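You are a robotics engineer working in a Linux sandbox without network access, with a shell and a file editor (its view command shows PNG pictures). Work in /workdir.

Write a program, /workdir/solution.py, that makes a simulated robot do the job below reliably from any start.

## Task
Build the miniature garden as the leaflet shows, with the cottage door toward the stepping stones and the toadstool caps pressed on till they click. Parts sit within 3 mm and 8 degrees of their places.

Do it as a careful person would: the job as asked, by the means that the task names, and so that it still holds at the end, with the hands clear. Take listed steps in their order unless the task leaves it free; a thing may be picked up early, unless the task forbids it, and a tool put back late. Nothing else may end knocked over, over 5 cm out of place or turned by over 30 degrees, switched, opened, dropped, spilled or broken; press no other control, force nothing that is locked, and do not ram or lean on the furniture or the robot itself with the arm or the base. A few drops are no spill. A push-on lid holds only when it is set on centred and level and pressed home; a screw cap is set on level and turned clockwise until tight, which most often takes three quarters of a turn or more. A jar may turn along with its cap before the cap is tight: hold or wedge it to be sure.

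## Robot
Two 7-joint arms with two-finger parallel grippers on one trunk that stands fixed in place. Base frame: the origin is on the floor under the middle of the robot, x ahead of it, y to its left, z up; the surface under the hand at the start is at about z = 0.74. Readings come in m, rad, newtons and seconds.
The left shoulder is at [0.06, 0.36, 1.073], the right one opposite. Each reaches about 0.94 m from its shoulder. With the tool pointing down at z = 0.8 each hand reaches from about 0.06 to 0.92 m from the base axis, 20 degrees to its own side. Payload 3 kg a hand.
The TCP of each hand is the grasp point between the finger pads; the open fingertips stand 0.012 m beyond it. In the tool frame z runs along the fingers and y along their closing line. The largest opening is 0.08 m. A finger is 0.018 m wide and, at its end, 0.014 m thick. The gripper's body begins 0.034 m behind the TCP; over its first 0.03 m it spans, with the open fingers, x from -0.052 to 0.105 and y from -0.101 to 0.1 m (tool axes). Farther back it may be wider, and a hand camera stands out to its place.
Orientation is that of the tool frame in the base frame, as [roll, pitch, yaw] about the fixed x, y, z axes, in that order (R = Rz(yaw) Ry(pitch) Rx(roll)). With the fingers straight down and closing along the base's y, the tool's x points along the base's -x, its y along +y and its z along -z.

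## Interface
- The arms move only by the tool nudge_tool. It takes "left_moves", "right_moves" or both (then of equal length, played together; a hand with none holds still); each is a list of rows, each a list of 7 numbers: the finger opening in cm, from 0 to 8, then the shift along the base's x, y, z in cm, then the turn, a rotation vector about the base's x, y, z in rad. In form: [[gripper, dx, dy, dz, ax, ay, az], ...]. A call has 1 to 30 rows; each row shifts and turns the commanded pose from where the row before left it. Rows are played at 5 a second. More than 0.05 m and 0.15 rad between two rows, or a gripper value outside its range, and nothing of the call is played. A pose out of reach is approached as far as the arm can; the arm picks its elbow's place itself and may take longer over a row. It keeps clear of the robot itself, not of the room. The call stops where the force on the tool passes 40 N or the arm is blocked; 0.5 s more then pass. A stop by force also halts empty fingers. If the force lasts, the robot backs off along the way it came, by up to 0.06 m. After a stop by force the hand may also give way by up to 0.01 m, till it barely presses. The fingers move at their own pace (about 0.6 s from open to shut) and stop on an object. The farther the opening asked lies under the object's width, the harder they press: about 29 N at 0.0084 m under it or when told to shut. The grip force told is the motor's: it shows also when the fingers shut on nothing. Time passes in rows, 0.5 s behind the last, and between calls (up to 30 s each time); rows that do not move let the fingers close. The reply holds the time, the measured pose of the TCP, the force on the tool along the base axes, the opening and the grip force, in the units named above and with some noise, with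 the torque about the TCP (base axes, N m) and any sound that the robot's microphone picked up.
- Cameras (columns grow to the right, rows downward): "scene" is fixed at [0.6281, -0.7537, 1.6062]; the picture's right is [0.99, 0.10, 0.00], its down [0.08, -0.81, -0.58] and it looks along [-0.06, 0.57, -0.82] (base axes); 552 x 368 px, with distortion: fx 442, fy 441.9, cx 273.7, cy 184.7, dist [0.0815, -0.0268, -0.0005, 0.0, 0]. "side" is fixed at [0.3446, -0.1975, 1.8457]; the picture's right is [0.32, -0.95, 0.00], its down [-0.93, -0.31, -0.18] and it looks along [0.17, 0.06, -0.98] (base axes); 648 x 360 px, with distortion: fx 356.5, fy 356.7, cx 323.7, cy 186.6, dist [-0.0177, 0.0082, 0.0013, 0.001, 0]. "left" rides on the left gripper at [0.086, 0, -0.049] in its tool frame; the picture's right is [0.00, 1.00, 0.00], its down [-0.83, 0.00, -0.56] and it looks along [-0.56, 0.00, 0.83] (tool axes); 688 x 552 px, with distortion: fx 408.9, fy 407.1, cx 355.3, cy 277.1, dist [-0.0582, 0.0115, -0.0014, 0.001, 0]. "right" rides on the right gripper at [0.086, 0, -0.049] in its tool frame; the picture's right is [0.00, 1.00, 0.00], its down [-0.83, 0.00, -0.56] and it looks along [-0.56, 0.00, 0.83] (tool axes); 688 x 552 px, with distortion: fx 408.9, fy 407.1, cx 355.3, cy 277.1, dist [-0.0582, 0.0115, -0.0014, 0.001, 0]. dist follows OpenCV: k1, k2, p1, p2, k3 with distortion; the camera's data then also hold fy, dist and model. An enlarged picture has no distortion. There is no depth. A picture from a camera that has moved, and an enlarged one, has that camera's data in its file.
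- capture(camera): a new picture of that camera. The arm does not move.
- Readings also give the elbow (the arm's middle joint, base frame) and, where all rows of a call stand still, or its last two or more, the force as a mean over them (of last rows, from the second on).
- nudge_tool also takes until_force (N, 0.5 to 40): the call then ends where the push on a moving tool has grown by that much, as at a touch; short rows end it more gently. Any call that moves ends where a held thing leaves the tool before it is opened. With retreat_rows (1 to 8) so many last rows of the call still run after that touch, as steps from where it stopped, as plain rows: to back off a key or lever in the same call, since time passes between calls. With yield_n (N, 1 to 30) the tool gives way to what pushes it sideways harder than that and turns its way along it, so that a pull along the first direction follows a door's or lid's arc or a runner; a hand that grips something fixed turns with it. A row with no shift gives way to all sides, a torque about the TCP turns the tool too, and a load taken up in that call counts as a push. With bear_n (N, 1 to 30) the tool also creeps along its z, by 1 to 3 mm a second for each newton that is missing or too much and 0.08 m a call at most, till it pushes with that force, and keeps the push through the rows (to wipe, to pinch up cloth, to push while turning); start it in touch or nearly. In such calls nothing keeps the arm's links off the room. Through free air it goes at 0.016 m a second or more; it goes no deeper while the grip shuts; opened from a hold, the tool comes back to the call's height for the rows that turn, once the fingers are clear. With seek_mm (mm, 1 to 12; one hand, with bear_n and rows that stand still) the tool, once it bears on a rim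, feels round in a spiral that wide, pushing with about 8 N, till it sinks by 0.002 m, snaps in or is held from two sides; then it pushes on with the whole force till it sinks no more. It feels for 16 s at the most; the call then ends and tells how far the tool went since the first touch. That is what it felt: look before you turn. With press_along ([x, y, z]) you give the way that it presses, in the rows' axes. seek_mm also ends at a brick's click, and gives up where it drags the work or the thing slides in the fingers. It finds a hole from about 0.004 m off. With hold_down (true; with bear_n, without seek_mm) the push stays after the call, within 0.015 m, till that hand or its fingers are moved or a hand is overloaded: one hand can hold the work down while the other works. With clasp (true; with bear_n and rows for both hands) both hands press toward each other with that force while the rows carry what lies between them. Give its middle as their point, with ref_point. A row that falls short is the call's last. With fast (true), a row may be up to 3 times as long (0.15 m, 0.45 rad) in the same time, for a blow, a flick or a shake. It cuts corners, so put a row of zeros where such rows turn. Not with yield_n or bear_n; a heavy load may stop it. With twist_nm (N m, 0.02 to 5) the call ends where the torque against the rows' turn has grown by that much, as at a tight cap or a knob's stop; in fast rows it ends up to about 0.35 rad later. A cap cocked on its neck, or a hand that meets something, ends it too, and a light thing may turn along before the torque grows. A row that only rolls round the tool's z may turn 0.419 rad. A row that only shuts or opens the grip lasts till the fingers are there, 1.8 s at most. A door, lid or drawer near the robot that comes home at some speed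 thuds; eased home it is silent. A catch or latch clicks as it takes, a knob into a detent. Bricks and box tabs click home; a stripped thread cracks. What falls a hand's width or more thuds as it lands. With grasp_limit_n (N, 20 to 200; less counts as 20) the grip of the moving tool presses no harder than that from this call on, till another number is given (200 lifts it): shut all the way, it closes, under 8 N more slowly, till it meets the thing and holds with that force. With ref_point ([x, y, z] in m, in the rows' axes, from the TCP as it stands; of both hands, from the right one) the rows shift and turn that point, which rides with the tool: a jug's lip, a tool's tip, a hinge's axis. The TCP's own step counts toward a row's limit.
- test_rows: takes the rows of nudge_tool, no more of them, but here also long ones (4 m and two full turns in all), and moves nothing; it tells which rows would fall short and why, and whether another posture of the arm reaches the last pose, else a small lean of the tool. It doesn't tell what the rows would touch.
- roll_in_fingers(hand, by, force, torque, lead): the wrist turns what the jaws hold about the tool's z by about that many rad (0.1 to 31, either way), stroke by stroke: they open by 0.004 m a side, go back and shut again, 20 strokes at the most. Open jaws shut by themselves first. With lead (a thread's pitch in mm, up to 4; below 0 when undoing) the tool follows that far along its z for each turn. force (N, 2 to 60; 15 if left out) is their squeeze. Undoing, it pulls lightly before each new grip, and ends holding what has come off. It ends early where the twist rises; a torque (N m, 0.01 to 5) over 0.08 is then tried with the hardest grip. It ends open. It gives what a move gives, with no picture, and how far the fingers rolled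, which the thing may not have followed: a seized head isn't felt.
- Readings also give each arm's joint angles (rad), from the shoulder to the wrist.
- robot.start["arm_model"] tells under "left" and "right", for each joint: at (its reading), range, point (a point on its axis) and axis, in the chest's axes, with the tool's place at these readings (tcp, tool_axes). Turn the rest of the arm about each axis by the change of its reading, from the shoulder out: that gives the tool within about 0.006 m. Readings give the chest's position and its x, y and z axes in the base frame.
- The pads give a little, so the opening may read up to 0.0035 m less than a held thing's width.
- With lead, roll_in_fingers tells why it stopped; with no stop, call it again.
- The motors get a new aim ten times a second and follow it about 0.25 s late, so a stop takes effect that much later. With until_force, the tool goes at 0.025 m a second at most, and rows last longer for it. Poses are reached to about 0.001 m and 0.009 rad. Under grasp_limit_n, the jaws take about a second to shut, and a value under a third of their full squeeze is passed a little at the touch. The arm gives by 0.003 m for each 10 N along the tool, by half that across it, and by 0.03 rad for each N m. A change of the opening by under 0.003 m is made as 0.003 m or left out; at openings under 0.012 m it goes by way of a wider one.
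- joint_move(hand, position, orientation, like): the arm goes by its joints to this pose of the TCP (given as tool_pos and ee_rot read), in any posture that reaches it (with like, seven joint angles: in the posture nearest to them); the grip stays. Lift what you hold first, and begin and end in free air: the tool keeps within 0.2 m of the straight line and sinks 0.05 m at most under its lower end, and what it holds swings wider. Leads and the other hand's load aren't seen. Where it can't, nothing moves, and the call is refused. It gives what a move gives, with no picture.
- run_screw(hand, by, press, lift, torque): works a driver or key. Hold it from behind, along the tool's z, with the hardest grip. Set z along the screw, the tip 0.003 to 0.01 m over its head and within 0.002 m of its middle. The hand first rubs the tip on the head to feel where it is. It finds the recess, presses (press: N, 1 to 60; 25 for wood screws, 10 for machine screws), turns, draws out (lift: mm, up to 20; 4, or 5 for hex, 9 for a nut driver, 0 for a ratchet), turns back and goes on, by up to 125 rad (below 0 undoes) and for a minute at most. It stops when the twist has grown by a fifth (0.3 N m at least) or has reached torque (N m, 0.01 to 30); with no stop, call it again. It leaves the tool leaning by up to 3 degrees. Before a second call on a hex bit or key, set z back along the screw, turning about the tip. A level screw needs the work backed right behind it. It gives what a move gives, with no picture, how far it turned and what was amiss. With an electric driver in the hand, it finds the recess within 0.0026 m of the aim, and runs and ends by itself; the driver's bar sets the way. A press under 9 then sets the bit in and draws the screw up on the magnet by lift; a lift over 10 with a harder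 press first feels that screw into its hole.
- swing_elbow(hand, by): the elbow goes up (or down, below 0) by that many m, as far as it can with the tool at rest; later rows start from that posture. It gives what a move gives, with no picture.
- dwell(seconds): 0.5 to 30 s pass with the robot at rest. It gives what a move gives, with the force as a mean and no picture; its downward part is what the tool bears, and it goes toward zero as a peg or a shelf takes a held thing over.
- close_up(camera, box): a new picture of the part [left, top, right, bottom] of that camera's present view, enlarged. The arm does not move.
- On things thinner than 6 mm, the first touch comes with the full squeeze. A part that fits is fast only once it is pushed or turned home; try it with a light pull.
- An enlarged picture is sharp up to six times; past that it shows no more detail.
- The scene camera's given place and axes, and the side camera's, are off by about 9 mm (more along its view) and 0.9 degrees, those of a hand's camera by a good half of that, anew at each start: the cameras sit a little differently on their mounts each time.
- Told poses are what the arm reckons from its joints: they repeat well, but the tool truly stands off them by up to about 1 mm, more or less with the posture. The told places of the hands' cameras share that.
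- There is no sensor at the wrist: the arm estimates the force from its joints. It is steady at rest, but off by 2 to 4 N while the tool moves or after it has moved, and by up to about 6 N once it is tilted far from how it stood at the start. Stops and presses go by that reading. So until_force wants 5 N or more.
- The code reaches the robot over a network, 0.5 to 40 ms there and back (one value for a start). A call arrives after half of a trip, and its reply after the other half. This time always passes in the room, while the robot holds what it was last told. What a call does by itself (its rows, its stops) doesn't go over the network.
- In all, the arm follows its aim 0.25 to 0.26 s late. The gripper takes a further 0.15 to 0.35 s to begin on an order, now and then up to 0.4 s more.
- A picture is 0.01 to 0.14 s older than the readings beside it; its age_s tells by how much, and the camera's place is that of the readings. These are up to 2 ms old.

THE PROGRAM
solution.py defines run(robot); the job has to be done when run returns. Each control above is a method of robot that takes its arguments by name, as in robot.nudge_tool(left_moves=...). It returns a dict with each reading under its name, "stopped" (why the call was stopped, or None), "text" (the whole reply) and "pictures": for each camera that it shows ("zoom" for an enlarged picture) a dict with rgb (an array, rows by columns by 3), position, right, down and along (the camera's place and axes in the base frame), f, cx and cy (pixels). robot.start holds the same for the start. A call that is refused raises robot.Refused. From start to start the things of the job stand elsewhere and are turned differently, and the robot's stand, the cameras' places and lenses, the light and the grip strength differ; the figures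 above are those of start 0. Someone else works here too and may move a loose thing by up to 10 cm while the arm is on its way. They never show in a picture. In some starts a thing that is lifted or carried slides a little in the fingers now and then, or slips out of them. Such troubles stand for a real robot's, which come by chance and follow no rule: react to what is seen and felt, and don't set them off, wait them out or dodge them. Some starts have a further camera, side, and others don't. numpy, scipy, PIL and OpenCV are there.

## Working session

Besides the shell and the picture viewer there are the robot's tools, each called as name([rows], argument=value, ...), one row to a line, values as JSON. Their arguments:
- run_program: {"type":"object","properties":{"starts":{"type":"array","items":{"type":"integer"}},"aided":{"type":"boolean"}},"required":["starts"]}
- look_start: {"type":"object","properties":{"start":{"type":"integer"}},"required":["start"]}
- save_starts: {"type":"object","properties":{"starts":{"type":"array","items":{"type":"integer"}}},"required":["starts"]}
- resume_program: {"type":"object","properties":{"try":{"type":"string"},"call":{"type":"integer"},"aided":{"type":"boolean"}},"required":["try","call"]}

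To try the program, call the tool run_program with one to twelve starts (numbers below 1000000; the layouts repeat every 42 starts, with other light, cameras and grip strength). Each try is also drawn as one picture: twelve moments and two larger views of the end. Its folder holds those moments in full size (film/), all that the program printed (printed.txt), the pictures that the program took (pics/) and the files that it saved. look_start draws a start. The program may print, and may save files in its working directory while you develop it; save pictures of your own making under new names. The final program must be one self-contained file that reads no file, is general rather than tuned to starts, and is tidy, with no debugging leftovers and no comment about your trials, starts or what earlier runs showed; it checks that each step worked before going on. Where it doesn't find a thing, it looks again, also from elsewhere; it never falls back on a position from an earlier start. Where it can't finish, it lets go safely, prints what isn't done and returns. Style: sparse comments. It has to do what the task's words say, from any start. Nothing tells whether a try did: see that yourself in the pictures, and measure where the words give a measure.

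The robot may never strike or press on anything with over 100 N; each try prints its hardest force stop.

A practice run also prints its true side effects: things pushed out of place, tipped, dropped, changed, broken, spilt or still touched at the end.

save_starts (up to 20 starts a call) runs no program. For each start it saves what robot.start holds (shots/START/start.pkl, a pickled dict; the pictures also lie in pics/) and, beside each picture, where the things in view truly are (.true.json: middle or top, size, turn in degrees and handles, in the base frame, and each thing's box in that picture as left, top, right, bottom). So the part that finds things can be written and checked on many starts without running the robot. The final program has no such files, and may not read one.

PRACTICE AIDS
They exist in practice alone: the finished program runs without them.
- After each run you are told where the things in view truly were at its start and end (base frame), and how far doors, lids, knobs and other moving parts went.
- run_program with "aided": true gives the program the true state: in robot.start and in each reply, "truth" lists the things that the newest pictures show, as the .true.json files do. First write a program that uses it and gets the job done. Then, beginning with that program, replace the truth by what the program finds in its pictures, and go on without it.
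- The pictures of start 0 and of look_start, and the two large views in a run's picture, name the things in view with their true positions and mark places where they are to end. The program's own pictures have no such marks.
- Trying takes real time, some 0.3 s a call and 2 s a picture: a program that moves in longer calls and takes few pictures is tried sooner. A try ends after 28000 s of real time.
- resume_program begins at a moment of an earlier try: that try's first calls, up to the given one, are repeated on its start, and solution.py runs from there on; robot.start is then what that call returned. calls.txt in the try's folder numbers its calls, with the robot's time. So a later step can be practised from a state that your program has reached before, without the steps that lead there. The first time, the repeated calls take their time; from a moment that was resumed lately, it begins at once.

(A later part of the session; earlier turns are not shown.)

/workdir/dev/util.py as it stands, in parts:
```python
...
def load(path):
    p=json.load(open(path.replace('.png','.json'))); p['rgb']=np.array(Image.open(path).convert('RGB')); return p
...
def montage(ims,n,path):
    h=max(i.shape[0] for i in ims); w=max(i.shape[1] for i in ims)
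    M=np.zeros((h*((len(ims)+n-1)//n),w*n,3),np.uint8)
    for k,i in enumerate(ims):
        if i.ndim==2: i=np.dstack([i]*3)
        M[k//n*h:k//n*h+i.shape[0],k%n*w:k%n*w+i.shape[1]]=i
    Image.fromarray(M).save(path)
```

run_program(starts=[2,3,4,5])

```text
start 2: the program ran to its end; ended at 509 s after 273 calls; force stops 0; side effects: none; picture: runs/009_start2/film.png
truly, at the start (base frame, m): garden base middle [0.661, -0.161, 0.752], turned -174.0 degrees; cottage middle [0.705, 0.039, 0.766], turned -58.0 degrees; footbridge middle [0.591, -0.363, 0.758], turned 141.0 degrees; picket fence middle [0.702, -0.371, 0.758], turned -2.0 degrees; picket fence middle [0.448, -0.06, 0.758], turned 115.0 degrees; fir trunk middle [0.524, 0.071, 0.774], turned -107.0 degrees; toadstool stem middle [0.496, -0.487, 0.757], turned -31.0 degrees; toadstool stem middle [0.504, -0.429, 0.757], turned -140.0 degrees; lamp post middle [0.772, 0.164, 0.773], turned -120.0 degrees; cottage roof middle [0.701, 0.213, 0.755], turned -100.0 degrees; chimney middle [0.689, 0.101, 0.759], turned 122.0 degrees; lower fir tier middle [0.507, 0.13, 0.752], turned 86.0 degrees; fir top middle [0.343, 0.137, 0.761], turned 87.0 degrees; toadstool cap middle [0.7, -0.565, 0.749], turned 147.0 degrees; toadstool cap middle [0.676, -0.48, 0.749], turned 40.0 degrees; spout middle [0.56, 0.345, 0.754], turned -90.0 degrees
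truly, at the end (base frame, m): garden base middle [0.661, -0.161, 0.752], turned -174.0 degrees; cottage middle [0.685, -0.198, 0.776], turned -174.0 degrees; footbridge middle [0.621, -0.125, 0.768], turned -174.0 degrees; picket fence middle [0.741, -0.086, 0.768], turned 6.0 degrees; picket fence middle [0.576, -0.236, 0.768], turned -174.0 degrees; fir trunk middle [0.76, -0.195, 0.784], turned -53.0 degrees; toadstool stem middle [0.606, -0.189, 0.767], turned -73.0 degrees; toadstool stem middle [0.751, -0.136, 0.767], turned -33.0 degrees; lamp post middle [0.555, -0.153, 0.783], turned -76.0 degrees; cottage roof middle [0.685, -0.199, 0.81], turned -173.0 degrees; chimney middle [0.685, -0.198, 0.829], turned 97.0 degrees; lower fir tier middle [0.76, -0.195, 0.792], turned 97.0 degrees; fir top middle [0.353, 0.186, 0.761], turned 76.0 degrees; toadstool cap middle [0.606, -0.189, 0.788], turned 175.0 degrees; toadstool cap middle [0.751, -0.136, 0.788], turned 116.0 degrees; middle slate middle [0.623, 0.55, 0.745], turned -90.0 degrees
-0.5  5.8]
212 refit toadstool stem [ 750.72 -134.88  749.87] [ 0.31 -0.02  0.1 ] -0.0 0.84
212 STEP 11 toadstool stem right 1.6 (17, -10, 0, 0)
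215 refit toadstool stem [ 496.53 -486.93  739.98] [ 0.53  0.07 -0.02] -0.0 0.95
218 grip 15.3 17 [ 1.4  0.8 -1.1] [0.4  0.68 0.1 ]
220 held [-0.2   0.68  0.21] [-0.23 -0.42  0.07] tilt 0.53 0.92
222 base [ 0.52 -0.65  0.08] 0.03 0.53
223 held [ 0.08  0.07 -0.03] [-0.07  0.03 -0.01] tilt 0.52 0.96
224 hover [ 0.11 -0.31  9.69] [ 0.5  1.6 -1.7]
225 down [-0.29 -0.66 -0.21] [ 0.8  0.9 -0.3] stopped in row 8 (right hand): the force on the tool changed by as muc False
226 eased [-0.49 -0.86  0.59] [ 1.5  2.4 -1.5]
229 refit toadstool stem [ 604.7  -188.63  749.87] [-1.12 -0.11  0.01] 0.0 0.82
229 STEP 12 toadstool cap right 0.99 (32, -10, 0, 0)
231 refit toadstool cap [ 676.11 -479.19  739.98] [ 0.11  0.81 -0.02] -0.0 0.95
234 grip 30.9 32 [ 1.2  1.9 -1.3] [-0.4  -0.2  -0.16]
236 held [-0.43 -0.17  0.59] [-0.14 -0.3   0.06] tilt 0.41 0.88
238 base [-0.41  0.44  0.19] -0.12 0.67
239 refit toadstool stem [ 750.48 -135.1   750.13] [-0.39  0.12 -0.01] -0.0 0.83
240 held [-0.18 -0.05  0.13] [-0.03 -0.1  -0.01] tilt 1.08 0.9
241 hover [ 0.12  0.39 10.39] [ 0.4  1.3 -1.3]
242 down [0.6  0.07 0.39] [-0.3  1.6  1.2] stopped in row 8 (right hand): the force on the tool changed by as muc False
243 press [ 1.35  0.28 -1.31] [-5.2  1.  20.7] fell short True
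244 eased [ 1.18  0.25 -1.31] [-3.6  0.5 18.7]
246 MISHAP the right arm was stopped: fell short ['chest position: [0.0, 0.0001, 1.0729]', 'chest axes: [[1.0, 0.0, 0.0], [0.0, 1.0, 0.0], [0.0, 0.0, 1.0]]']
250 STEP 13 toadstool cap right 0.01 (32, 0, 0, 0)
252 refit toadstool cap [ 700.7  -564.65  740.17] [0.7  0.35 0.17] -0.0 0.93
255 grip 30.8 32 [ 1.1  1.7 -0.8] [ 0.46 -0.25  0.36]
257 held [ 0.21 -0.34  0.22] [ 0.06 -0.04  0.03] tilt 0.15 0.88
259 base [ 0.51 -0.47  0.1 ] 0.07 0.85
260 refit toadstool stem [ 605.15 -188.8   750.26] [ 0.37 -0.18  0.1 ] -0.0 0.81
261 held [ 0.07 -0.01 -0.2 ] [ 0.05 -0.24  0.01] tilt 0.24 0.87
262 hover [-0.45 -0.51  9.86] [ 0.5  1.4 -0.8]
263 down [ 0.84 -0.2   0.76] [ 1.   1.7 -0.4] stopped in row 8 (right hand): the force on the tool changed by as muc False
264 press [ 2.7   0.83 -1.64] [-1.5  0.8 23.3] fell short True
265 eased [ 2.68  0.82 -1.64] [-1.   1.  20.5]
267 MISHAP the right arm was stopped: fell short ['chest position: [0.0, 0.0001, 1.0729]', 'chest axes: [[1.0, 0.0, 0.0], [0.0, 1.0, 0.0], [0.0, 0.0, 1.0]]']
real time 701 cpu 43

start 3: the program ran to its end; ended at 525 s after 278 calls; force stops 0; side effects: none; picture: runs/009_start3/film.png
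truly, at the start (base frame, m): garden base middle [0.517, -0.08, 0.752], turned -2.0 degrees; cottage middle [0.651, 0.157, 0.766], turned 57.0 degrees; footbridge middle [0.757, -0.266, 0.758], turned -117.0 degrees; picket fence middle [0.407, -0.286, 0.758], turned 90.0 degrees; picket fence middle [0.732, -0.153, 0.758], turned 160.0 degrees; fir trunk middle [0.818, -0.078, 0.774], turned -65.0 degrees; toadstool stem middle [0.844, -0.501, 0.757], turned -23.0 degrees; toadstool stem middle [0.516, -0.283, 0.757], turned 150.0 degrees; lamp post middle [0.807, 0.142, 0.773], turned -121.0 degrees; cottage roof middle [0.484, 0.183, 0.755], turned 16.0 degrees; chimney middle [0.762, 0.022, 0.759], turned -51.0 degrees; lower fir tier middle [0.648, -0.236, 0.752], turned -28.0 degrees; fir top middle [0.527, 0.059, 0.761], turned 48.0 degrees; toadstool cap middle [0.604, -0.395, 0.749], turned -138.0 degrees; toadstool cap middle [0.791, -0.526, 0.749], turned 163.0 degrees; plant cup middle [0.685, 0.352, 0.773], turned -90.0 degrees
truly, at the end (base frame, m): garden base middle [0.518, -0.08, 0.752], turned -2.0 degrees; cottage middle [0.499, -0.04, 0.776], turned -2.0 degrees; footbridge middle [0.551, -0.122, 0.768], turned -2.0 degrees; picket fence middle [0.431, -0.143, 0.772], turned 178.0 degrees; picket fence middle [0.612, -0.018, 0.768], turned -2.0 degrees; fir trunk middle [0.426, -0.032, 0.784], turned 168.0 degrees; toadstool stem middle [0.576, -0.06, 0.767], turned 109.0 degrees; toadstool stem middle [0.425, -0.092, 0.767], turned -164.0 degrees; lamp post middle [0.62, -0.104, 0.783], turned 88.0 degrees; cottage roof middle [0.499, -0.04, 0.81], turned -2.0 degrees; chimney middle [0.499, -0.041, 0.829], turned 88.0 degrees; lower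 fir tier middle [0.426, -0.031, 0.792], turned 178.0 degrees; fir top middle [0.426, -0.032, 0.825], turned -2.0 degrees; toadstool cap middle [0.425, -0.092, 0.788], turned -95.0 degrees; toadstool cap middle [0.576, -0.06, 0.788], turned -1.0 degrees; largest slate middle [0.59, 0.535, 0.745], turned -90.0 degrees
0.68
217 held [-0.12 -0.02  0.04] [ 0.05 -0.11 -0.06] tilt 0.72 0.96
218 hover [ 0.69 -0.04 10.13] [-1.7 -0.1  1. ]
219 down [ 0.22 -0.1  -1.17] [-3.6 -1.   9.6]  False
220 eased [ 0.32 -0.1  -1.17] [-3.1 -0.6  7.3]
223 refit toadstool stem [425.21 -92.   750.22] [ 0.06 -0.73 -0.08] -0.0 0.82
223 STEP 11 toadstool stem right 1.47 (17, -10, 0, 0)
225 refit toadstool stem [ 843.74 -500.68  739.73] [-0.26  0.32 -0.27] -0.0 0.91
228 grip 15.2 17 [-1.9 -0.7  3.3] [-0.51 -0.18  0.85]
230 held [0.3  0.21 0.51] [ 0.23 -0.58 -0.08] tilt 0.56 0.94
232 base [-0.46 -0.17 -0.34] 0.03 0.68
233 held [ 0.05  0.01 -0.03] [ 0.01 -0.09 -0.  ] tilt 1.05 0.96
234 hover [ 0.1  -0.26  9.57] [-1.5 -0.1 -0.5]
235 down [ 0.4  -0.06 -0.53] [-1.7  0.4 -0.3] stopped in row 8 (right hand): the force on the tool changed by as muc False
236 eased [ 0.2  -0.06  0.57] [-1.5 -0.1 -0.8]
239 refit toadstool stem [576.7  -61.15 749.76] [ 0.64 -0.63 -0.2 ] -0.0 0.83
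239 STEP 12 toadstool cap right 0.11 (32, 0, 0, 0)
241 refit toadstool cap [ 605.29 -395.39  739.96] [ 1.29 -0.39 -0.04] 0.0 0.96
244 grip 31.0 32 [-1.8  1.   0. ] [-0.04 -0.53 -0.28]
246 held [ 0.03 -0.02  0.6 ] [0.03 0.05 0.02] tilt 0.12 0.91
248 base [ 0.77 -0.52 -0.57] 0.05 0.88
249 refit toadstool stem [425.24 -91.35 749.47] [-0.3   1.47  0.17] 0.0 0.83
250 held [ 0.2   0.09 -0.18] [-0.11  0.05  0.  ] tilt 0.51 0.89
251 hover [-0.49  0.5   9.69] [-0.9 -0.1  0.1]
252 down [0.31 0.7  0.99] [-1.5 -0.9  2.1] stopped in row 8 (right hand): the force on the tool changed by as muc False
253 press [ 0.68  1.58 -4.71] [-2.8  0.  21. ]  True
254 eased [ 0.86  1.4  -4.61] [-4.2  1.4 19.5]
257 refit toadstool cap [425.16 -91.84 777.36] [-0.08 -0.49 -0.11] -0.0 0.96
257 STEP 13 toadstool cap right 0.01 (32, 0, 0, 0)
259 refit toadstool cap [ 791.8  -525.93  740.  ] [ 0.8   0.07 -0.  ] -0.0 0.95
262 grip 30.9 32 [-1.1 -0.8 -0.4] [ 0.27 -0.02  0.6 ]
264 held [0.3  0.37 0.65] [ 0.13 -0.02  0.03] tilt 0.07 0.9
267 base [-0.38  0.54 -0.17] 0.03 0.68
268 refit toadstool stem [577.   -60.96 749.02] [-0.07  0.08 -0.  ] -0.0 0.82
269 held [ 0.04  0.08 -0.17] [ 0.05 -0.6  -0.03] tilt 0.7 0.87
270 hover [ 0.96  0.23 10.04] [-1.2  0.2 -0.1]
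271 down [1.13 0.32 1.54] [-2.   0.4  0.7] stopped in row 8 (right hand): the force on the tool changed by as muc False
272 press [ 2.91  0.87 -2.95] [-3.4 -3.2 21.7]  True
273 eased [ 2.5   0.59 -3.15] [-2.3 -1.5 18.4]
276 refit toadstool cap [576.91 -60.7  777.12] [-0.09  0.26  0.1 ] 0.0 0.95
real time 711 cpu 48

start 4: the program ran to its end; ended at 529 s after 280 calls; force stops 0; side effects: none; picture: runs/009_start4/film.png
truly, at the start (base frame, m): garden base middle [0.599, -0.183, 0.752], turned -88.0 degrees; cottage middle [0.519, 0.103, 0.766], turned -48.0 degrees; footbridge middle [0.414, -0.328, 0.758], turned -90.0 degrees; picket fence middle [0.554, -0.574, 0.758], turned -11.0 degrees; picket fence middle [0.798, -0.477, 0.758], turned 101.0 degrees; fir trunk middle [0.761, -0.076, 0.774], turned -112.0 degrees; toadstool stem middle [0.743, -0.165, 0.757], turned 98.0 degrees; toadstool stem middle [0.748, -0.306, 0.757], turned 78.0 degrees; lamp post middle [0.701, 0.054, 0.773], turned -61.0 degrees; cottage roof middle [0.755, 0.166, 0.755], turned 118.0 degrees; chimney middle [0.618, 0.151, 0.759], turned 56.0 degrees; lower fir tier middle [0.431, -0.054, 0.752], turned 136.0 degrees; fir top middle [0.39, 0.133, 0.761], turned 68.0 degrees; toadstool cap middle [0.582, -0.392, 0.749], turned -11.0 degrees; toadstool cap middle [0.681, -0.444, 0.749], turned 161.0 degrees; spout middle [0.56, 0.295, 0.754], turned -90.0 degrees
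truly, at the end (base frame, m): garden base middle [0.599, -0.183, 0.752], turned -88.0 degrees; cottage middle [0.639, -0.162, 0.776], turned -88.0 degrees; footbridge middle [0.561, -0.219, 0.768], turned -88.0 degrees; picket fence middle [0.667, -0.273, 0.768], turned 92.0 degrees; picket fence middle [0.53, -0.097, 0.768], turned 92.0 degrees; fir trunk middle [0.642, -0.087, 0.784], turned 62.0 degrees; toadstool stem middle [0.623, -0.24, 0.767], turned -118.0 degrees; toadstool stem middle [0.581, -0.091, 0.767], turned 32.0 degrees; lamp post middle [0.582, -0.287, 0.783], turned 2.0 degrees; cottage roof middle [0.639, -0.162, 0.81], turned 92.0 degrees; chimney middle [0.639, -0.161, 0.829], turned -178.0 degrees; lower fir tier middle [0.642, -0.087, 0.792], turned -118.0 degrees; fir top middle [0.642, -0.087, 0.825], turned 122.0 degrees; toadstool cap middle [0.623, -0.24, 0.788], turned 73.0 degrees; toadstool cap middle [0.581, -0.091, 0.788], turned -28.0 degrees; middle slate middle [0.623, 0.5, 0.745], turned -90.0 degrees
2  0.15 -0.12] [ 0.2 -0.3  0.9] stopped in row 8 (right hand): the force on the tool changed by as muc False
220 eased [ 0.4  -0.07  0.48] [ 0.7 -0.3  0.1]
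223 refit toadstool stem [579.87 -91.1  749.5 ] [-0.2   0.13  0.02] -0.0 0.79
223 STEP 11 toadstool stem right 2.98 (17, 0, 0, 0)
226 refit toadstool stem [ 742.69 -165.18  739.9 ] [-0.31 -0.18 -0.1 ] 0.0 0.92
229 grip 15.6 17 [-0.1 -0.3  2. ] [-0.14  0.12 -0.15]
231 held [-0.46  0.26  0.38] [-0.11 -0.74 -0.02] tilt 0.9 0.92
234 base [0.33 0.09 0.  ] 0.07 0.7
235 held [-0.18 -0.04  0.28] [-0.    0.34 -0.02] tilt 0.6 0.9
236 hover [ 0.74  0.96 10.15] [0.5 0.4 2.1]
237 down [0.1  0.25 0.05] [-1.  -0.4  3.2] stopped in row 8 (right hand): the force on the tool changed by as muc False
238 eased [0.1  0.31 0.45] [-0.6 -2.   1.2]
241 refit toadstool stem [ 622.26 -239.47  749.58] [0.39 0.49 0.09] 0.0 0.81
241 STEP 12 toadstool cap right 0.0 (32, 0, 0, 0)
243 refit toadstool cap [ 679.54 -443.15  740.09] [-1.46  0.85  0.09] -0.0 0.94
246 grip 30.7 32 [-0.2 -0.3  2.4] [-0.32  1.03  0.19]
248 held [-0.18  1.18  0.53] [-0.04 -0.07 -0.05] tilt 0.19 0.88
251 base [ 0.26 -0.   -0.03] -0.05 0.43
252 refit toadstool stem [580.99 -91.53 749.45] [ 0.57 -0.51 -0.02] -0.0 0.77
253 held [-0.03  0.02 -0.17] [ 0.07 -0.35  0.03] tilt 0.68 0.87
254 hover [0.12 0.27 9.3 ] [-0.5  0.   1.4]
255 down [0.26 0.92 1.2 ] [-0.2 -1.   2.5] stopped in row 8 (right hand): the force on the tool changed by as muc False
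256 press [ 0.76  0.52 -0.2 ] [-1.5 -0.9  4.6] stopped in row 15 (right hand): the force on the tool changed by as mu True
257 eased [-0.44  0.32  0.2 ] [ 0.3 -0.7  0.1]
260 refit toadstool cap [580.5  -91.29 777.6 ] [-0.49  0.24  0.14] 0.0 0.94
260 STEP 13 toadstool cap right 0.05 (32, 0, 0, 0)
262 refit toadstool cap [ 581.19 -391.77  740.15] [-0.81  0.23  0.15] -0.0 0.96
265 grip 31.2 32 [0.6 0.5 1.5] [ 0.66  0.09 -0.4 ]
267 held [-0.25 -0.07  0.63] [ 0.01  0.21 -0.02] tilt 0.13 0.91
269 base [-0.11 -0.31  0.17] -0.04 0.74
270 refit toadstool stem [ 622.5  -240.39  749.68] [ 0.18 -0.57 -0.04] 0.0 0.76
271 held [ 0.28  0.06 -0.35] [-0.11 -0.25  0.05] tilt 0.49 0.87
272 hover [ 0.89  0.36 10.09] [-0.5 -0.2  0.1]
273 down [1.27 0.35 0.99] [-0.4 -1.1  2. ] stopped in row 8 (right hand): the force on the tool changed by as muc False
274 press [ 2.03  0.25 -4.11] [-5.1 -2.4 22.4]  True
275 eased [ 1.93  0.25 -4.11] [-4.5 -2.2 20.4]
278 refit toadstool cap [ 622.66 -240.34  777.88] [0.16 0.05 0.2 ] -0.0 0.95
real time 745 cpu 48

start 5: the program ran to its end; ended at 527 s after 280 calls; force stops 0; side effects: none; picture: runs/009_start5/film.png
truly, at the start (base frame, m): garden base middle [0.655, -0.08, 0.752], turned -90.0 degrees; cottage middle [0.674, 0.168, 0.766], turned -158.0 degrees; footbridge middle [0.728, -0.357, 0.758], turned -33.0 degrees; picket fence middle [0.469, -0.242, 0.758], turned 50.0 degrees; picket fence middle [0.553, -0.297, 0.758], turned 169.0 degrees; fir trunk middle [0.574, 0.121, 0.774], turned -116.0 degrees; toadstool stem middle [0.506, -0.086, 0.757], turned -164.0 degrees; toadstool stem middle [0.772, -0.482, 0.757], turned 30.0 degrees; lamp post middle [0.797, 0.165, 0.773], turned -113.0 degrees; cottage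 roof middle [0.453, 0.156, 0.755], turned -111.0 degrees; chimney middle [0.512, 0.039, 0.759], turned 43.0 degrees; lower fir tier middle [0.687, 0.319, 0.752], turned 124.0 degrees; fir top middle [0.756, 0.093, 0.761], turned -104.0 degrees; toadstool cap middle [0.703, -0.28, 0.749], turned -16.0 degrees; toadstool cap middle [0.721, -0.42, 0.749], turned 1.0 degrees; spout middle [0.61, 0.395, 0.754], turned -90.0 degrees
truly, at the end (base frame, m): garden base middle [0.655, -0.08, 0.752], turned -90.0 degrees; cottage middle [0.695, -0.06, 0.776], turned -90.0 degrees; footbridge middle [0.615, -0.115, 0.768], turned 90.0 degrees; picket fence middle [0.589, 0.008, 0.768], turned 90.0 degrees; picket fence middle [0.721, -0.172, 0.768], turned -90.0 degrees; fir trunk middle [0.701, 0.014, 0.784], turned 51.0 degrees; toadstool stem middle [0.678, -0.138, 0.767], turned -120.0 degrees; toadstool stem middle [0.64, 0.012, 0.767], turned -10.0 degrees; lamp post middle [0.635, -0.184, 0.783], turned -90.0 degrees; cottage roof middle [0.695, -0.059, 0.81], turned -90.0 degrees; chimney middle [0.695, -0.059, 0.829], turned 90.0 degrees; lower fir tier middle [0.687, 0.319, 0.752], turned 124.0 degrees; fir top middle [0.7, 0.014, 0.821], turned -60.0 degrees; toadstool cap middle [0.678, -0.138, 0.788], turned 80.0 degrees; toadstool cap middle [0.64, 0.012, 0.788], turned 171.0 degrees; largest slate middle [0.59, 0.585, 0.745], turned -90.0 degrees
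orce on the tool changed by as muc False
216 eased [-0.62 -0.76  0.09] [ 0.7 -1.1  0. ]
219 refit toadstool stem [639.48  12.05 749.58] [-0.82 -0.4  -0.06] -0.0 0.84
219 STEP 11 toadstool stem right 1.12 (17, -10, 0, 0)
221 refit toadstool stem [504.93 -85.98 739.86] [-1.07  0.02 -0.14] -0.0 0.96
224 grip 15.1 17 [ 0.3 -1.8  1.3] [ 0.17  0.23 -0.02]
226 held [-0.66 -0.04  1.2 ] [ 0.01 -0.82  0.01] tilt 0.84 0.93
228 base [-0.27 -0.1  -0.56] -0.03 0.57
229 held [-0.24  0.02  0.25] [ 0.02  0.23 -0.01] tilt 0.62 0.96
230 hover [ 0.42 -0.4   9.42] [ 2.  -0.8  0.3]
231 down [ 0.22 -0.   -1.48] [ 0.5 -0.7  2.2] stopped in row 8 (right hand): the force on the tool changed by as muc False
232 eased [ 0.12  0.1  -0.58] [ 1.  -1.2  0.7]
235 refit toadstool stem [ 676.83 -137.74  749.01] [-0.52 -0.16 -0.09] 0.0 0.83
235 STEP 12 toadstool cap right 0.0 (32, 0, 0, 0)
237 refit toadstool cap [ 720.59 -419.95  739.62] [-0.41  0.05 -0.38] -0.0 0.92
240 grip 31.2 32 [ 1.  -0.9  1. ] [-0.24 -0.44  0.35]
242 held [-0.27 -0.67  0.65] [ 0.1  -0.2   0.06] tilt 0.28 0.89
245 base [-0.47  0.41  0.06] 0.01 0.46
246 refit toadstool stem [640.42  11.64 748.88] [ 1.66 -0.73 -0.21] -0.0 0.86
247 held [-0.22 -0.02  0.16] [-0.    0.07  0.01] tilt 0.6 0.92
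248 hover [-0.13  0.53  9.59] [ 1.  -1.5  0.8]
249 down [0.7  0.55 0.49] [-0.5 -1.6  9.2]  False
250 press [ 3.24  1.68 -4.32] [-3.2 -5.4 25.9] fell short True
251 eased [ 2.98  1.5  -4.42] [-0.9 -2.7 23.6]
253 MISHAP the right arm was stopped: fell short ['chest position: [0.0001, 0.0001, 1.073]', 'chest axes: [[1.0, 0.0, 0.0], [0.0, 1.0, 0.0], [0.0, 0.0, 1.0]]']
257 STEP 13 toadstool cap right 0.02 (32, 0, 0, 0)
259 refit toadstool cap [ 703.07 -280.27  739.58] [ 0.07 -0.27 -0.42] 0.0 0.93
262 grip 30.7 32 [1.2 0.2 0.9] [-0.3  -0.3   0.08]
264 held [-0.4  -0.43  0.8 ] [-0.03  0.75  0.04] tilt 0.7 0.9
266 base [ 0.74 -0.59  0.04] 0.16 0.84
267 refit toadstool stem [ 677.47 -136.53  749.32] [0.2  1.32 0.21] 0.0 0.83
268 held [ 0.14  0.02 -0.17] [-0.01 -0.02  0.02] tilt 0.64 0.88
269 hover [-0.27  0.57  9.47] [ 2.3 -1.1  0. ]
270 down [0.81 0.77 1.47] [ 1.7 -1.3  1.7] stopped in row 8 (right hand): the force on the tool changed by as muc False
271 press [ 1.72  0.57 -0.73] [-2.6 -3.4 23.5] fell short True
272 eased [ 1.72  0.57 -0.73] [-2.3 -3.5 22.2]
274 MISHAP the right arm was stopped: fell short ['chest position: [0.0003, 0.0002, 1.073]', 'chest axes: [[1.0, 0.0, -0.0001], [0.0, 1.0, 0.0], [0.0001, 0.0, 1.0]]']
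real time 699 cpu 46
```

```bash
cd /workdir; for s in 2 3 4 5; do echo == $s; grep -E 'calib|swing|MISHAP|SKIP' runs/009_start$s/printed.txt | cut -c1-220; grep -E 'STEP' runs/009_start$s/printed.txt | cut -d' ' -f4- | tr '\n' ';'; echo; done; grep -A12 'STEP 4' runs/009_start2/printed.txt | cut -c1-150;  grep -A14 'STEP 2' runs/009_start5/printed.txt | cut -c1-150; grep -A28 'STEP 8' runs/009_start3/printed.txt | cut -c1-150
```

```text
== 2
17 calibrated right [ 660.86 -160.31  739.81] -173.8 [ 1.23 -3.78 -8.26] [-8.02  2.62 -5.39] 0.96
34 calibrated left [ 659.44 -160.59  740.05] -173.53 [-4.09 -1.27  0.97] [ 5.86 10.43 -6.73] 0.93
61 swing [-0.49  0.83  0.84  1.79 -0.79  0.9  -2.52] [-0.13  0.64  0.41  1.82 -0.37  0.75 -2.76] [ 0.25  0.6  -0.    1.83 -0.01  0.71 -2.99] [0.56 0.31 1.24] chest axes: [[1.0, 0.0, 0.0], [0.0, 1.0, -0.0001], [0.0, 0.000
108 MISHAP not there ['chest position: [-0.0003, -0.0002, 1.0728]', 'chest axes: [[1.0, 0.0, 0.0], [0.0, 1.0, 0.0002], [0.0, -0.0002, 1.0]]']
246 MISHAP the right arm was stopped: fell short ['chest position: [0.0, 0.0001, 1.0729]', 'chest axes: [[1.0, 0.0, 0.0], [0.0, 1.0, 0.0], [0.0, 0.0, 1.0]]']
267 MISHAP the right arm was stopped: fell short ['chest position: [0.0, 0.0001, 1.0729]', 'chest axes: [[1.0, 0.0, 0.0], [0.0, 1.0, 0.0], [0.0, 0.0, 1.0]]']
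fir trunk right 0.01 (8, 0, 0, 0);cottage right 0.1 (40, 0, 0, 90);lower fir tier right 0.02 (52, 0, 0, 0);cottage roof left 4.25 (54, -20, 0, 0);fir top right 0.57 (38, 0, 0, 0);chimney right 0.06 (14, 0, 0, 0);lamp post left 0.05 (15, 0, 0, 0);footbridge right 1.6 (26, -10, 0, 90);picket fence right 4.21 (4, 0, 0, 90);picket fence right 4.33 (4, 10, 10, 90);toadstool stem right 5.35 (17, 10, 0, 0);toadstool stem right 1.6 (17, -10, 0, 0);toadstool cap right 0.99 (32, -10, 0, 0);toadstool cap right 0.01 (32, 0, 0, 0);
== 3
17 calibrated right [517.88 -80.3  739.1 ] -2.15 [3.23 2.09 0.52] [-2.17 -5.29  2.62] 0.89
34 swing [ 0.19  0.48  0.68  2.08 -0.45  0.72 -1.44] [ 0.32  0.43  0.54  2.09 -0.34  0.7  -1.51] [ 0.85  0.37 -0.    2.1  -0.    0.66 -1.74] [-1.02  0.18 -0.15] chest axes: [[1.0, 0.0, 0.0], [0.0, 1.0, 0.0], [0.0, 0.0, 1
35 calibrated left [517.58 -80.49 739.94] -2.14 [ 3.85  4.03 -1.71] [ 8.45  0.54 -0.36] 0.86
46 swing [-0.39  0.7   1.13  2.23 -0.81  0.96 -2.68] [ 0.29  0.34  0.44  2.28 -0.24  0.74 -3.06] [ 0.74  0.31 -0.    2.28 -0.02  0.73 -3.22] [-1.29  1.28  0.61] chest axes: [[1.0, 0.0, 0.0001], [0.0, 1.0, -0.0001], [-0.0
131 swing [ 0.02  0.49  0.75  2.03 -0.46  0.8  -2.13] [ 0.52  0.37  0.23  2.05 -0.12  0.74 -2.36] [ 0.74  0.36 -0.    2.05 -0.    0.73 -2.44] [ 0.  -0.2  1. ] chest axes: [[1.0, 0.0, 0.0], [0.0, 1.0, 0.0001], [0.0, -0.00
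166 swing [-0.09  0.53  0.52  2.09 -0.27  0.76 -2.5 ] [ 0.07  0.49  0.36  2.1  -0.15  0.74 -2.59] [ 0.43  0.46  0.    2.09  0.12  0.74 -2.76] [-0.45 -0.04  0.48] chest axes: [[1.0, 0.0, 0.0], [0.0, 1.0, 0.0001], [0.0, -0
199 swing [ 0.07  0.69  0.53  1.86 -0.5   0.73 -2.23] [ 0.17  0.65  0.43  1.87 -0.41  0.7  -2.28] [ 0.57  0.6   0.    1.88  0.    0.66 -2.55] [-0.1  -0.2  -1.08] chest axes: [[1.0, 0.0, 0.0], [0.0, 1.0, 0.0], [0.0, 0.0, 
fir trunk right 1.0 (8, -10, 0, 0);cottage right 0.1 (40, 0, 0, 90);lower fir tier right 0.02 (52, 0, 0, 0);cottage roof left 1.92 (54, 0, 0, 0);fir top left 0.92 (38, 0, 0, 0);chimney left 0.07 (14, 0, 0, 0);lamp post left 0.05 (15, 0, 0, 0);footbridge right 1.1 (26, -10, 0, 90);picket fence right 8.24 (54, 0, 0, 0);picket fence right 4.47 (4, 0, 19, 90);toadstool stem right 1.5 (17, -10, 0, 0);toadstool stem right 1.47 (17, -10, 0, 0);toadstool cap right 0.11 (32, 0, 0, 0);toadstool cap right 0.01 (32, 0, 0, 0);
== 4
17 calibrated right [ 598.34 -182.9   739.55] -88.3 [-0.91  4.79  6.32] [-15.88   4.99  -3.34] 0.96
34 calibrated left [ 599.31 -183.22  739.62] -88.24 [-0.89 -0.31 -1.56] [-2.62 -2.86 -1.9 ] 0.91
44 swing [-0.25  0.77  0.76  1.81 -0.69  0.85 -2.14] [ 0.08  0.62  0.38  1.84 -0.33  0.73 -2.35] [ 0.44  0.58  0.    1.85  0.    0.7  -2.56] [-0.12  1.09  0.01] chest axes: [[1.0, 0.0, 0.0001], [0.0, 1.0, -0.0002], [-0.0
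79 swing [-0.12  0.64  0.61  1.84 -0.49  0.82 -1.11] [ 0.24  0.55  0.21  1.86 -0.17  0.76 -1.32] [ 0.44  0.53 -0.    1.86 -0.01  0.75 -1.41] [-0.14  0.06 -0.19] chest axes: [[1.0, 0.0, 0.0], [0.0, 1.0, -0.0001], [0.0, 0.
fir trunk right 0.0 (8, 0, 0, 0);cottage left 0.08 (40, 0, 0, 90);lower fir tier right 0.0 (52, 0, 0, 0);cottage roof left 1.35 (54, 0, 0, 0);fir top right 0.72 (38, 0, 0, 0);chimney right 0.06 (14, 0, 0, 0);lamp post right 0.05 (15, 0, 0, 0);footbridge right 1.73 (26, -10, 0, 90);picket fence right 7.47 (54, 0, 0, 0);picket fence right 4.09 (4, 0, 19, 90);toadstool stem right 1.0 (17, -10, 0, 0);toadstool stem right 2.98 (17, 0, 0, 0);toadstool cap right 0.0 (32, 0, 0, 0);toadstool cap right 0.05 (32, 0, 0, 0);
== 5
17 calibrated right [655.48 -79.88 738.87] -89.88 [-5.6   3.84 -8.33] [-9.2  16.21  2.96] 0.93
34 calibrated left [654.44 -79.13 738.61] -89.92 [2.88 1.96 9.52] [-3.85 10.66 -1.51] 0.86
44 swing [ 0.03  1.03  0.74  1.31 -0.72  1.07 -2.1 ] [ 0.26  0.91  0.37  1.33 -0.35  0.96 -2.27] [ 0.53  0.87  0.    1.34  0.01  0.93 -2.44] [-0.65  0.28 -0.4 ] chest axes: [[1.0, 0.0, 0.0], [0.0, 1.0, -0.0001], [0.0, 0.
74 MISHAP the left arm was stopped: stopped in row 5 (left hand): the force on the tool changed by as much as was asked; the commanded pose now lies on the row's line, as far along as the tool got ['chest axes: [[1.0, 0.
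124 swing [-0.01  0.74  0.56  1.55 -0.45  0.98 -0.88] [ 0.42  0.65  0.02  1.56 -0.02  0.93 -1.12] [ 0.44  0.65  0.    1.56  0.    0.92 -1.13] [0.2  0.68 0.29] chest axes: [[1.0, 0.0, 0.0], [0.0, 1.0, -0.0001], [0.0, 0.00
187 swing [ 0.69  0.43 -0.58  2.22  0.43  0.76 -0.01] [ 0.49  0.39 -0.37  2.23  0.29  0.73  0.08] [0.1  0.36 0.   2.24 0.08 0.7  0.23] [ 0.27 -0.67  0.31] chest axes: [[1.0, 0.0, 0.0], [0.0, 1.0, 0.0001], [0.0, -0.0001, 
253 MISHAP the right arm was stopped: fell short ['chest position: [0.0001, 0.0001, 1.073]', 'chest axes: [[1.0, 0.0, 0.0], [0.0, 1.0, 0.0], [0.0, 0.0, 1.0]]']
274 MISHAP the right arm was stopped: fell short ['chest position: [0.0003, 0.0002, 1.073]', 'chest axes: [[1.0, 0.0, -0.0001], [0.0, 1.0, 0.0], [0.0001, 0.0, 1.0]]']
fir trunk right 0.01 (8, 0, 0, 0);cottage left 0.28 (40, 0, 0, 90);lower fir tier left 0.02 (52, 0, 0, 0);cottage roof right 1.49 (54, 0, 0, 0);fir top left 0.0 (38, 0, 0, 0);chimney right 0.08 (14, 0, 0, 0);lamp post left 0.04 (15, 0, 0, 0);footbridge right 1.21 (26, -10, 0, 90);picket fence right 7.52 (54, 0, 0, 0);picket fence right 4.05 (4, 10, 10, 90);toadstool stem right 1.82 (17, -10, 0, 0);toadstool stem right 1.12 (17, -10, 0, 0);toadstool cap right 0.0 (32, 0, 0, 0);toadstool cap right 0.02 (32, 0, 0, 0);
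104 STEP 4 fir top right 0.57 (38, 0, 0, 0)
107 refit fir top [339.88 136.53 739.97] [-3.12 -0.47 -0.03] 0.37 0.05
108 MISHAP not there ['chest position: [-0.0003, -0.0002, 1.0728]', 'chest axes: [[1.0, 0.0, 0.0], [0.0, 1.0, 0.0002], [0.0, -0.0002, 1.0]]']
112 STEP 5 chimney right 0.06 (14, 0, 0, 0)
114 refit chimney [688.76 101.77 739.84] [-0.24  0.77 -0.16] -0.13 0.88
117 grip 13.3 14 [1.2 0.6 0.5] [ 0.17 -0.49 -0.33]
119 held [ 0.28 -0.53 -0.05] [ 0.08 -0.69 -0.1 ] tilt 0.84 0.79
121 base [ 1.89 -0.66 -0.03] -0.22 0.96
122 refit cottage roof [ 684.32 -198.22  794.93] [-0.25  0.62  0.16] -0.14 0.95
123 held [-0.51 -0.01  0.6 ] [ 0.01 -0.28  0.02] tilt 1.46 0.74
124 hover [ 0.48 -0.28 17.79] [-0.4  0.4 -0.1]
125 down [ 0.55 -0.12 -0.71] [0.6 0.3 7.2]  False
126 eased [ 0.55 -0.12 -0.71] [1.3 0.4 5.4]
70 STEP 2 lower fir tier left 0.02 (52, 0, 0, 0)
72 refit lower fir tier [686.52 320.35 739.16] [-0.48  1.35 -0.84] 0.44 0.79
74 MISHAP the left arm was stopped: stopped in row 5 (left hand): the force on the tool changed by as much as was asked; the commanded pose now lies o
78 STEP 3 cottage roof right 1.49 (54, 0, 0, 0)
81 refit cottage roof [453.24 156.   738.9 ] [ 0.24 -0.   -1.1 ] -0.18 0.97
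84 grip 53.8 54 [ 2.1 -0.4  1.1] [-0.8  -0.05 -0.36]
86 held [-0.3  -0.59  0.47] [ 0.   -0.97 -0.02] tilt 1.02 0.94
88 base [ 2.   -1.3  -0.12] 0.06 0.76
89 refit cottage [695.   -60.43 748.73] [-1.05  0.5  -0.28] 0.05 0.83
90 held [ 0.1   0.03 -0.01] [-0.12  0.15 -0.07] tilt 0.8 0.95
91 hover [-0.05  0.3  10.27] [ 1.7 -1.1 -1.1]
92 down [0.76 0.14 0.07] [ 0.5 -2.9  7.4]  False
93 eased [0.81 0.24 0.07] [ 1.8 -2.9  5.3]
96 refit cottage roof [695.53 -59.57 793.73] [0.53 0.86 0.  ] -0.14 0.97
96 STEP 4 fir top left 0.0 (38, 0, 0, 0)
174 STEP 8 picket fence right 8.24 (54, 0, 0, 0)
176 refit picket fence [ 407.51 -285.82  739.08] [ 0.51  0.18 -0.92] 0.25 0.98
179 grip 53.4 54 [-0.6  0.4  1.4] [-0.31  0.22  0.71]
181 held [ 0.11  0.65 -0.09] [ 0.17 -0.04  0.18] tilt 0.12 0.99
183 base [0.12 1.63 0.63] 0.71 0.62
184 held [ 0.07  0.03 -0.01] [-0.05  0.12 -0.04] tilt 0.37 0.99
185 hover [0.28 0.68 9.82] [-1.8  0.6  0.5]
186 down [0.41 0.38 7.22] [-0.7  0.2  1.6] stopped in row 5 (right hand): the force on the tool changed by as muc False
187 eased [0.4  0.65 8.72] [ 0.  -0.3 -0.3]
190 refit picket fence [ 428.66 -141.78  750.62] [-0.4   1.77  0.36] 4.87 0.46
190 STEP 9 picket fence right 4.47 (4, 0, 19, 90)
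192 refit picket fence [ 731.73 -152.42  739.79] [-0.27  0.58 -0.21] 0.4 0.95
195 grip 3.5 4 [-1.7  0.7  0.6] [-0.34  0.07 -0.07]
197 held [0.   0.26 0.4 ] [ 0.43 -0.16 -0.15] tilt 0.28 0.89
199 swing [ 0.07  0.69  0.53  1.86 -0.5   0.73 -2.23] [ 0.17  0.65  0.43  1.87 -0.41  0.7  -2.28] [ 0.57  0.6   0.    1.88  0.    0.66 -2.55] [-0.1  -
200 base [-0.39 -1.24 -0.09] -0.77 0.61
201 held [0.02 0.02 0.  ] [-0.02  0.02 -0.01] tilt 0.59 0.9
202 hover [-0.27  0.2  10.14] [-1.2  0.1 -0.4]
203 down [ 0.22 -0.37 -0.76] [-0.4  0.8  1.1] stopped in row 8 (right hand): the force on the tool changed by as muc False
204 eased [-0.04 -0.36  0.2 ] [-0.1  1.1  0.3]
207 refit picket fence [613.34 -18.11 750.18] [0.71 0.3  0.  ] -0.1 0.91
207 STEP 10 toadstool stem right 1.5 (17, -10, 0, 0)
209 refit toadstool stem [ 515.72 -283.36  739.81] [-0.28 -0.36 -0.19] 0.0 0.92
212 grip 15.4 17 [-1.5 -0.1  1.7] [ 0.07 -0.01  0.23]
214 held [-0.15  0.39  0.67] [ 0.2  -0.42 -0.06] tilt 0.48 0.95
216 base [-0.54  0.91  0.13] -0.18 0.68
217 held [-0.12 -0.02  0.04] [ 0.05 -0.11 -0.06] tilt 0.72 0.96
218 hover [ 0.69 -0.04 10.13] [-1.7 -0.1  1. ]
219 down [ 0.22 -0.1  -1.17] [-3.6 -1.   9.6]  False
```

```bash
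cd /workdir; python3 - <<'E'
import pickle,numpy as np,sys
sys.path.insert(0,'dev')
from util import *
st,L=pickle.load(open('runs/009_start5/log.pkl','rb'))
for i in (70,72,73): print(i+1,L[i][0],[ (k,v if k!='left_moves' else (len(v),v[-1])) for k,v in L[i][1].items()],L[i][2]['left_tool_pos'],L[i][2]['left_ft_force'],L[i][2]['left_opening'],L[i][2]['left_joint angles'])
im=lambda p:np.array(Image.open(p))
montage([im('runs/009_start3/dbg_183_base.jpg'),im('runs/009_start3/dbg_190_refit.jpg'),im('runs/009_start4/dbg_251_base.jpg'),im('runs/009_start5/pics/075_left.png')[::-1,::-1]],2,'/tmp/m.png')
E
```

```text
71 nudge_tool [('left_moves', (13, [6.2, -0.057065462322395885, 2.922634985782622, -0.3145191270283476, 0.00017572833820424802, -0.0002676220631456011, 0.10615463066231519]))] [0.6857, 0.3184, 0.8192] [-0.2, 1.7, 0.1] 0.0616 [0.009, 0.6, 0.058, 1.913, -0.045, 0.63, -0.093]
73 nudge_tool [('left_moves', (4, [6.2, -0.007093475586282238, 0.015655096954532155, -0.9384740870720407, 0.0004402244447538274, 6.820960538454882e-05, 0.001517315245732622]))] [0.6859, 0.319, 0.7808] [-0.8, 1.7, 0.0] 0.0616 [0.014, 0.681, 0.051, 1.892, -0.054, 0.571, -0.089]
74 nudge_tool [('left_moves', (7, [6.2, 0.0028976387749935382, 0.00020954021584316252, -0.39864270961421655, 0.00015131299042568552, -2.8775008157298636e-05, 0.00018394639989752332])), ('until_force', 8)] [0.6867, 0.3194, 0.771] [-0.2, 1.6, 0.2] 0.0616 [0.024, 0.703, 0.04, 1.885, -0.063, 0.552, -0.079]Traceback (most recent call last):
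  File "<stdin>", line 7, in <module>
  File "<stdin>", line 6, in <lambda>
    fp = builtins.open(filename, "rb")
FileNotFoundError: [Errno 2] No such file or directory: 'runs/009_start5/pics/075_left.png'
```

View /tmp/m.png

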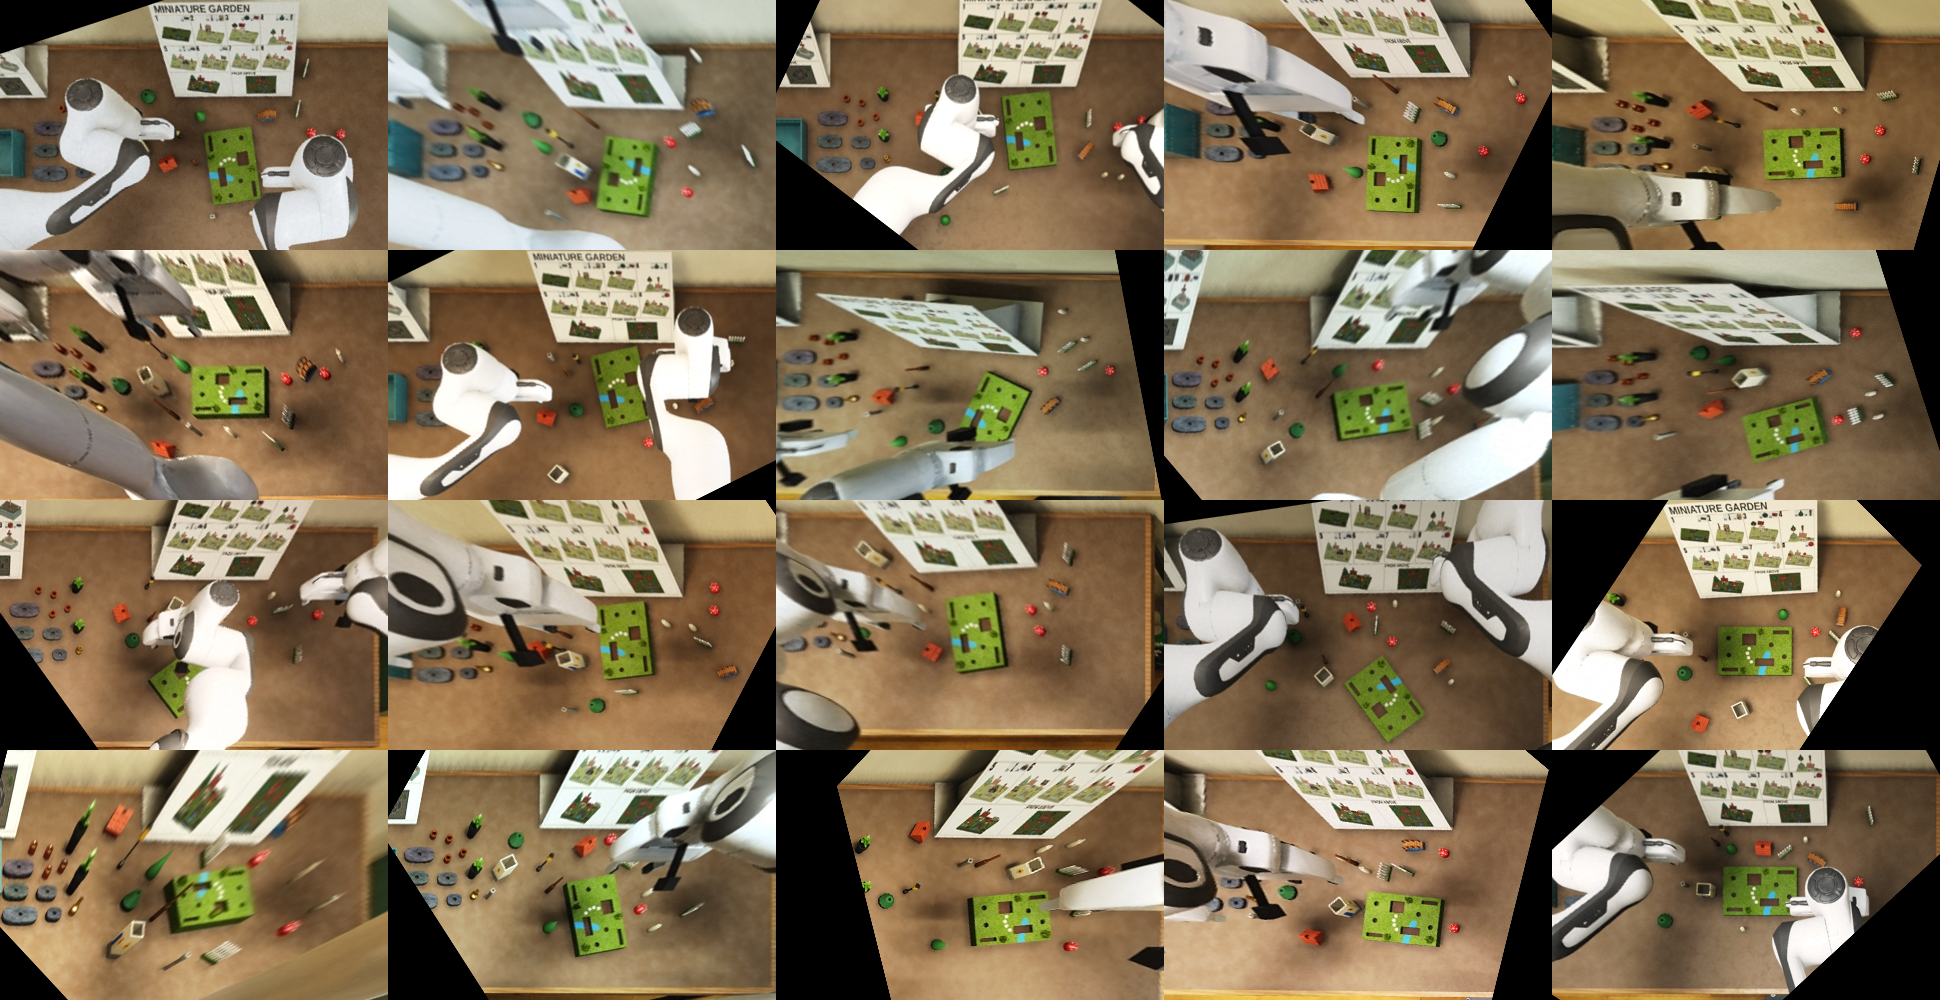

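```bash
cd /workdir; ls runs/009_start5/pics | sed -n 50,75p | tr '\n' ' '; python3 - <<'E'
import pickle,numpy as np,sys,glob
sys.path.insert(0,'dev')
from util import *
im=lambda p:np.array(Image.open(p))
montage([im('runs/009_start3/dbg_183_base.jpg'),im('runs/009_start3/dbg_190_refit.jpg'),im('runs/009_start4/dbg_251_base.jpg'),im(glob.glob('runs/009_start5/pics/07[4-7]_left.png')[0])[::-1,::-1]],2,'/tmp/m.png')
E
```

```text
066_zoom.png 070_zoom.json 070_zoom.png 077_zoom.json 077_zoom.png 081_left.json 081_left.png 082_zoom.json 082_zoom.png 089_zoom.json 089_zoom.png 092_zoom.json 092_zoom.png 095_left.json 095_left.png 096_scene.json 096_scene.png 102_zoom.json 102_zoom.png 108_zoom.json 108_zoom.png 110_right.json 110_right.png 111_zoom.json 111_zoom.png 112_zoom.json Traceback (most recent call last):
  File "<stdin>", line 5, in <module>
IndexError: list index out of range
```

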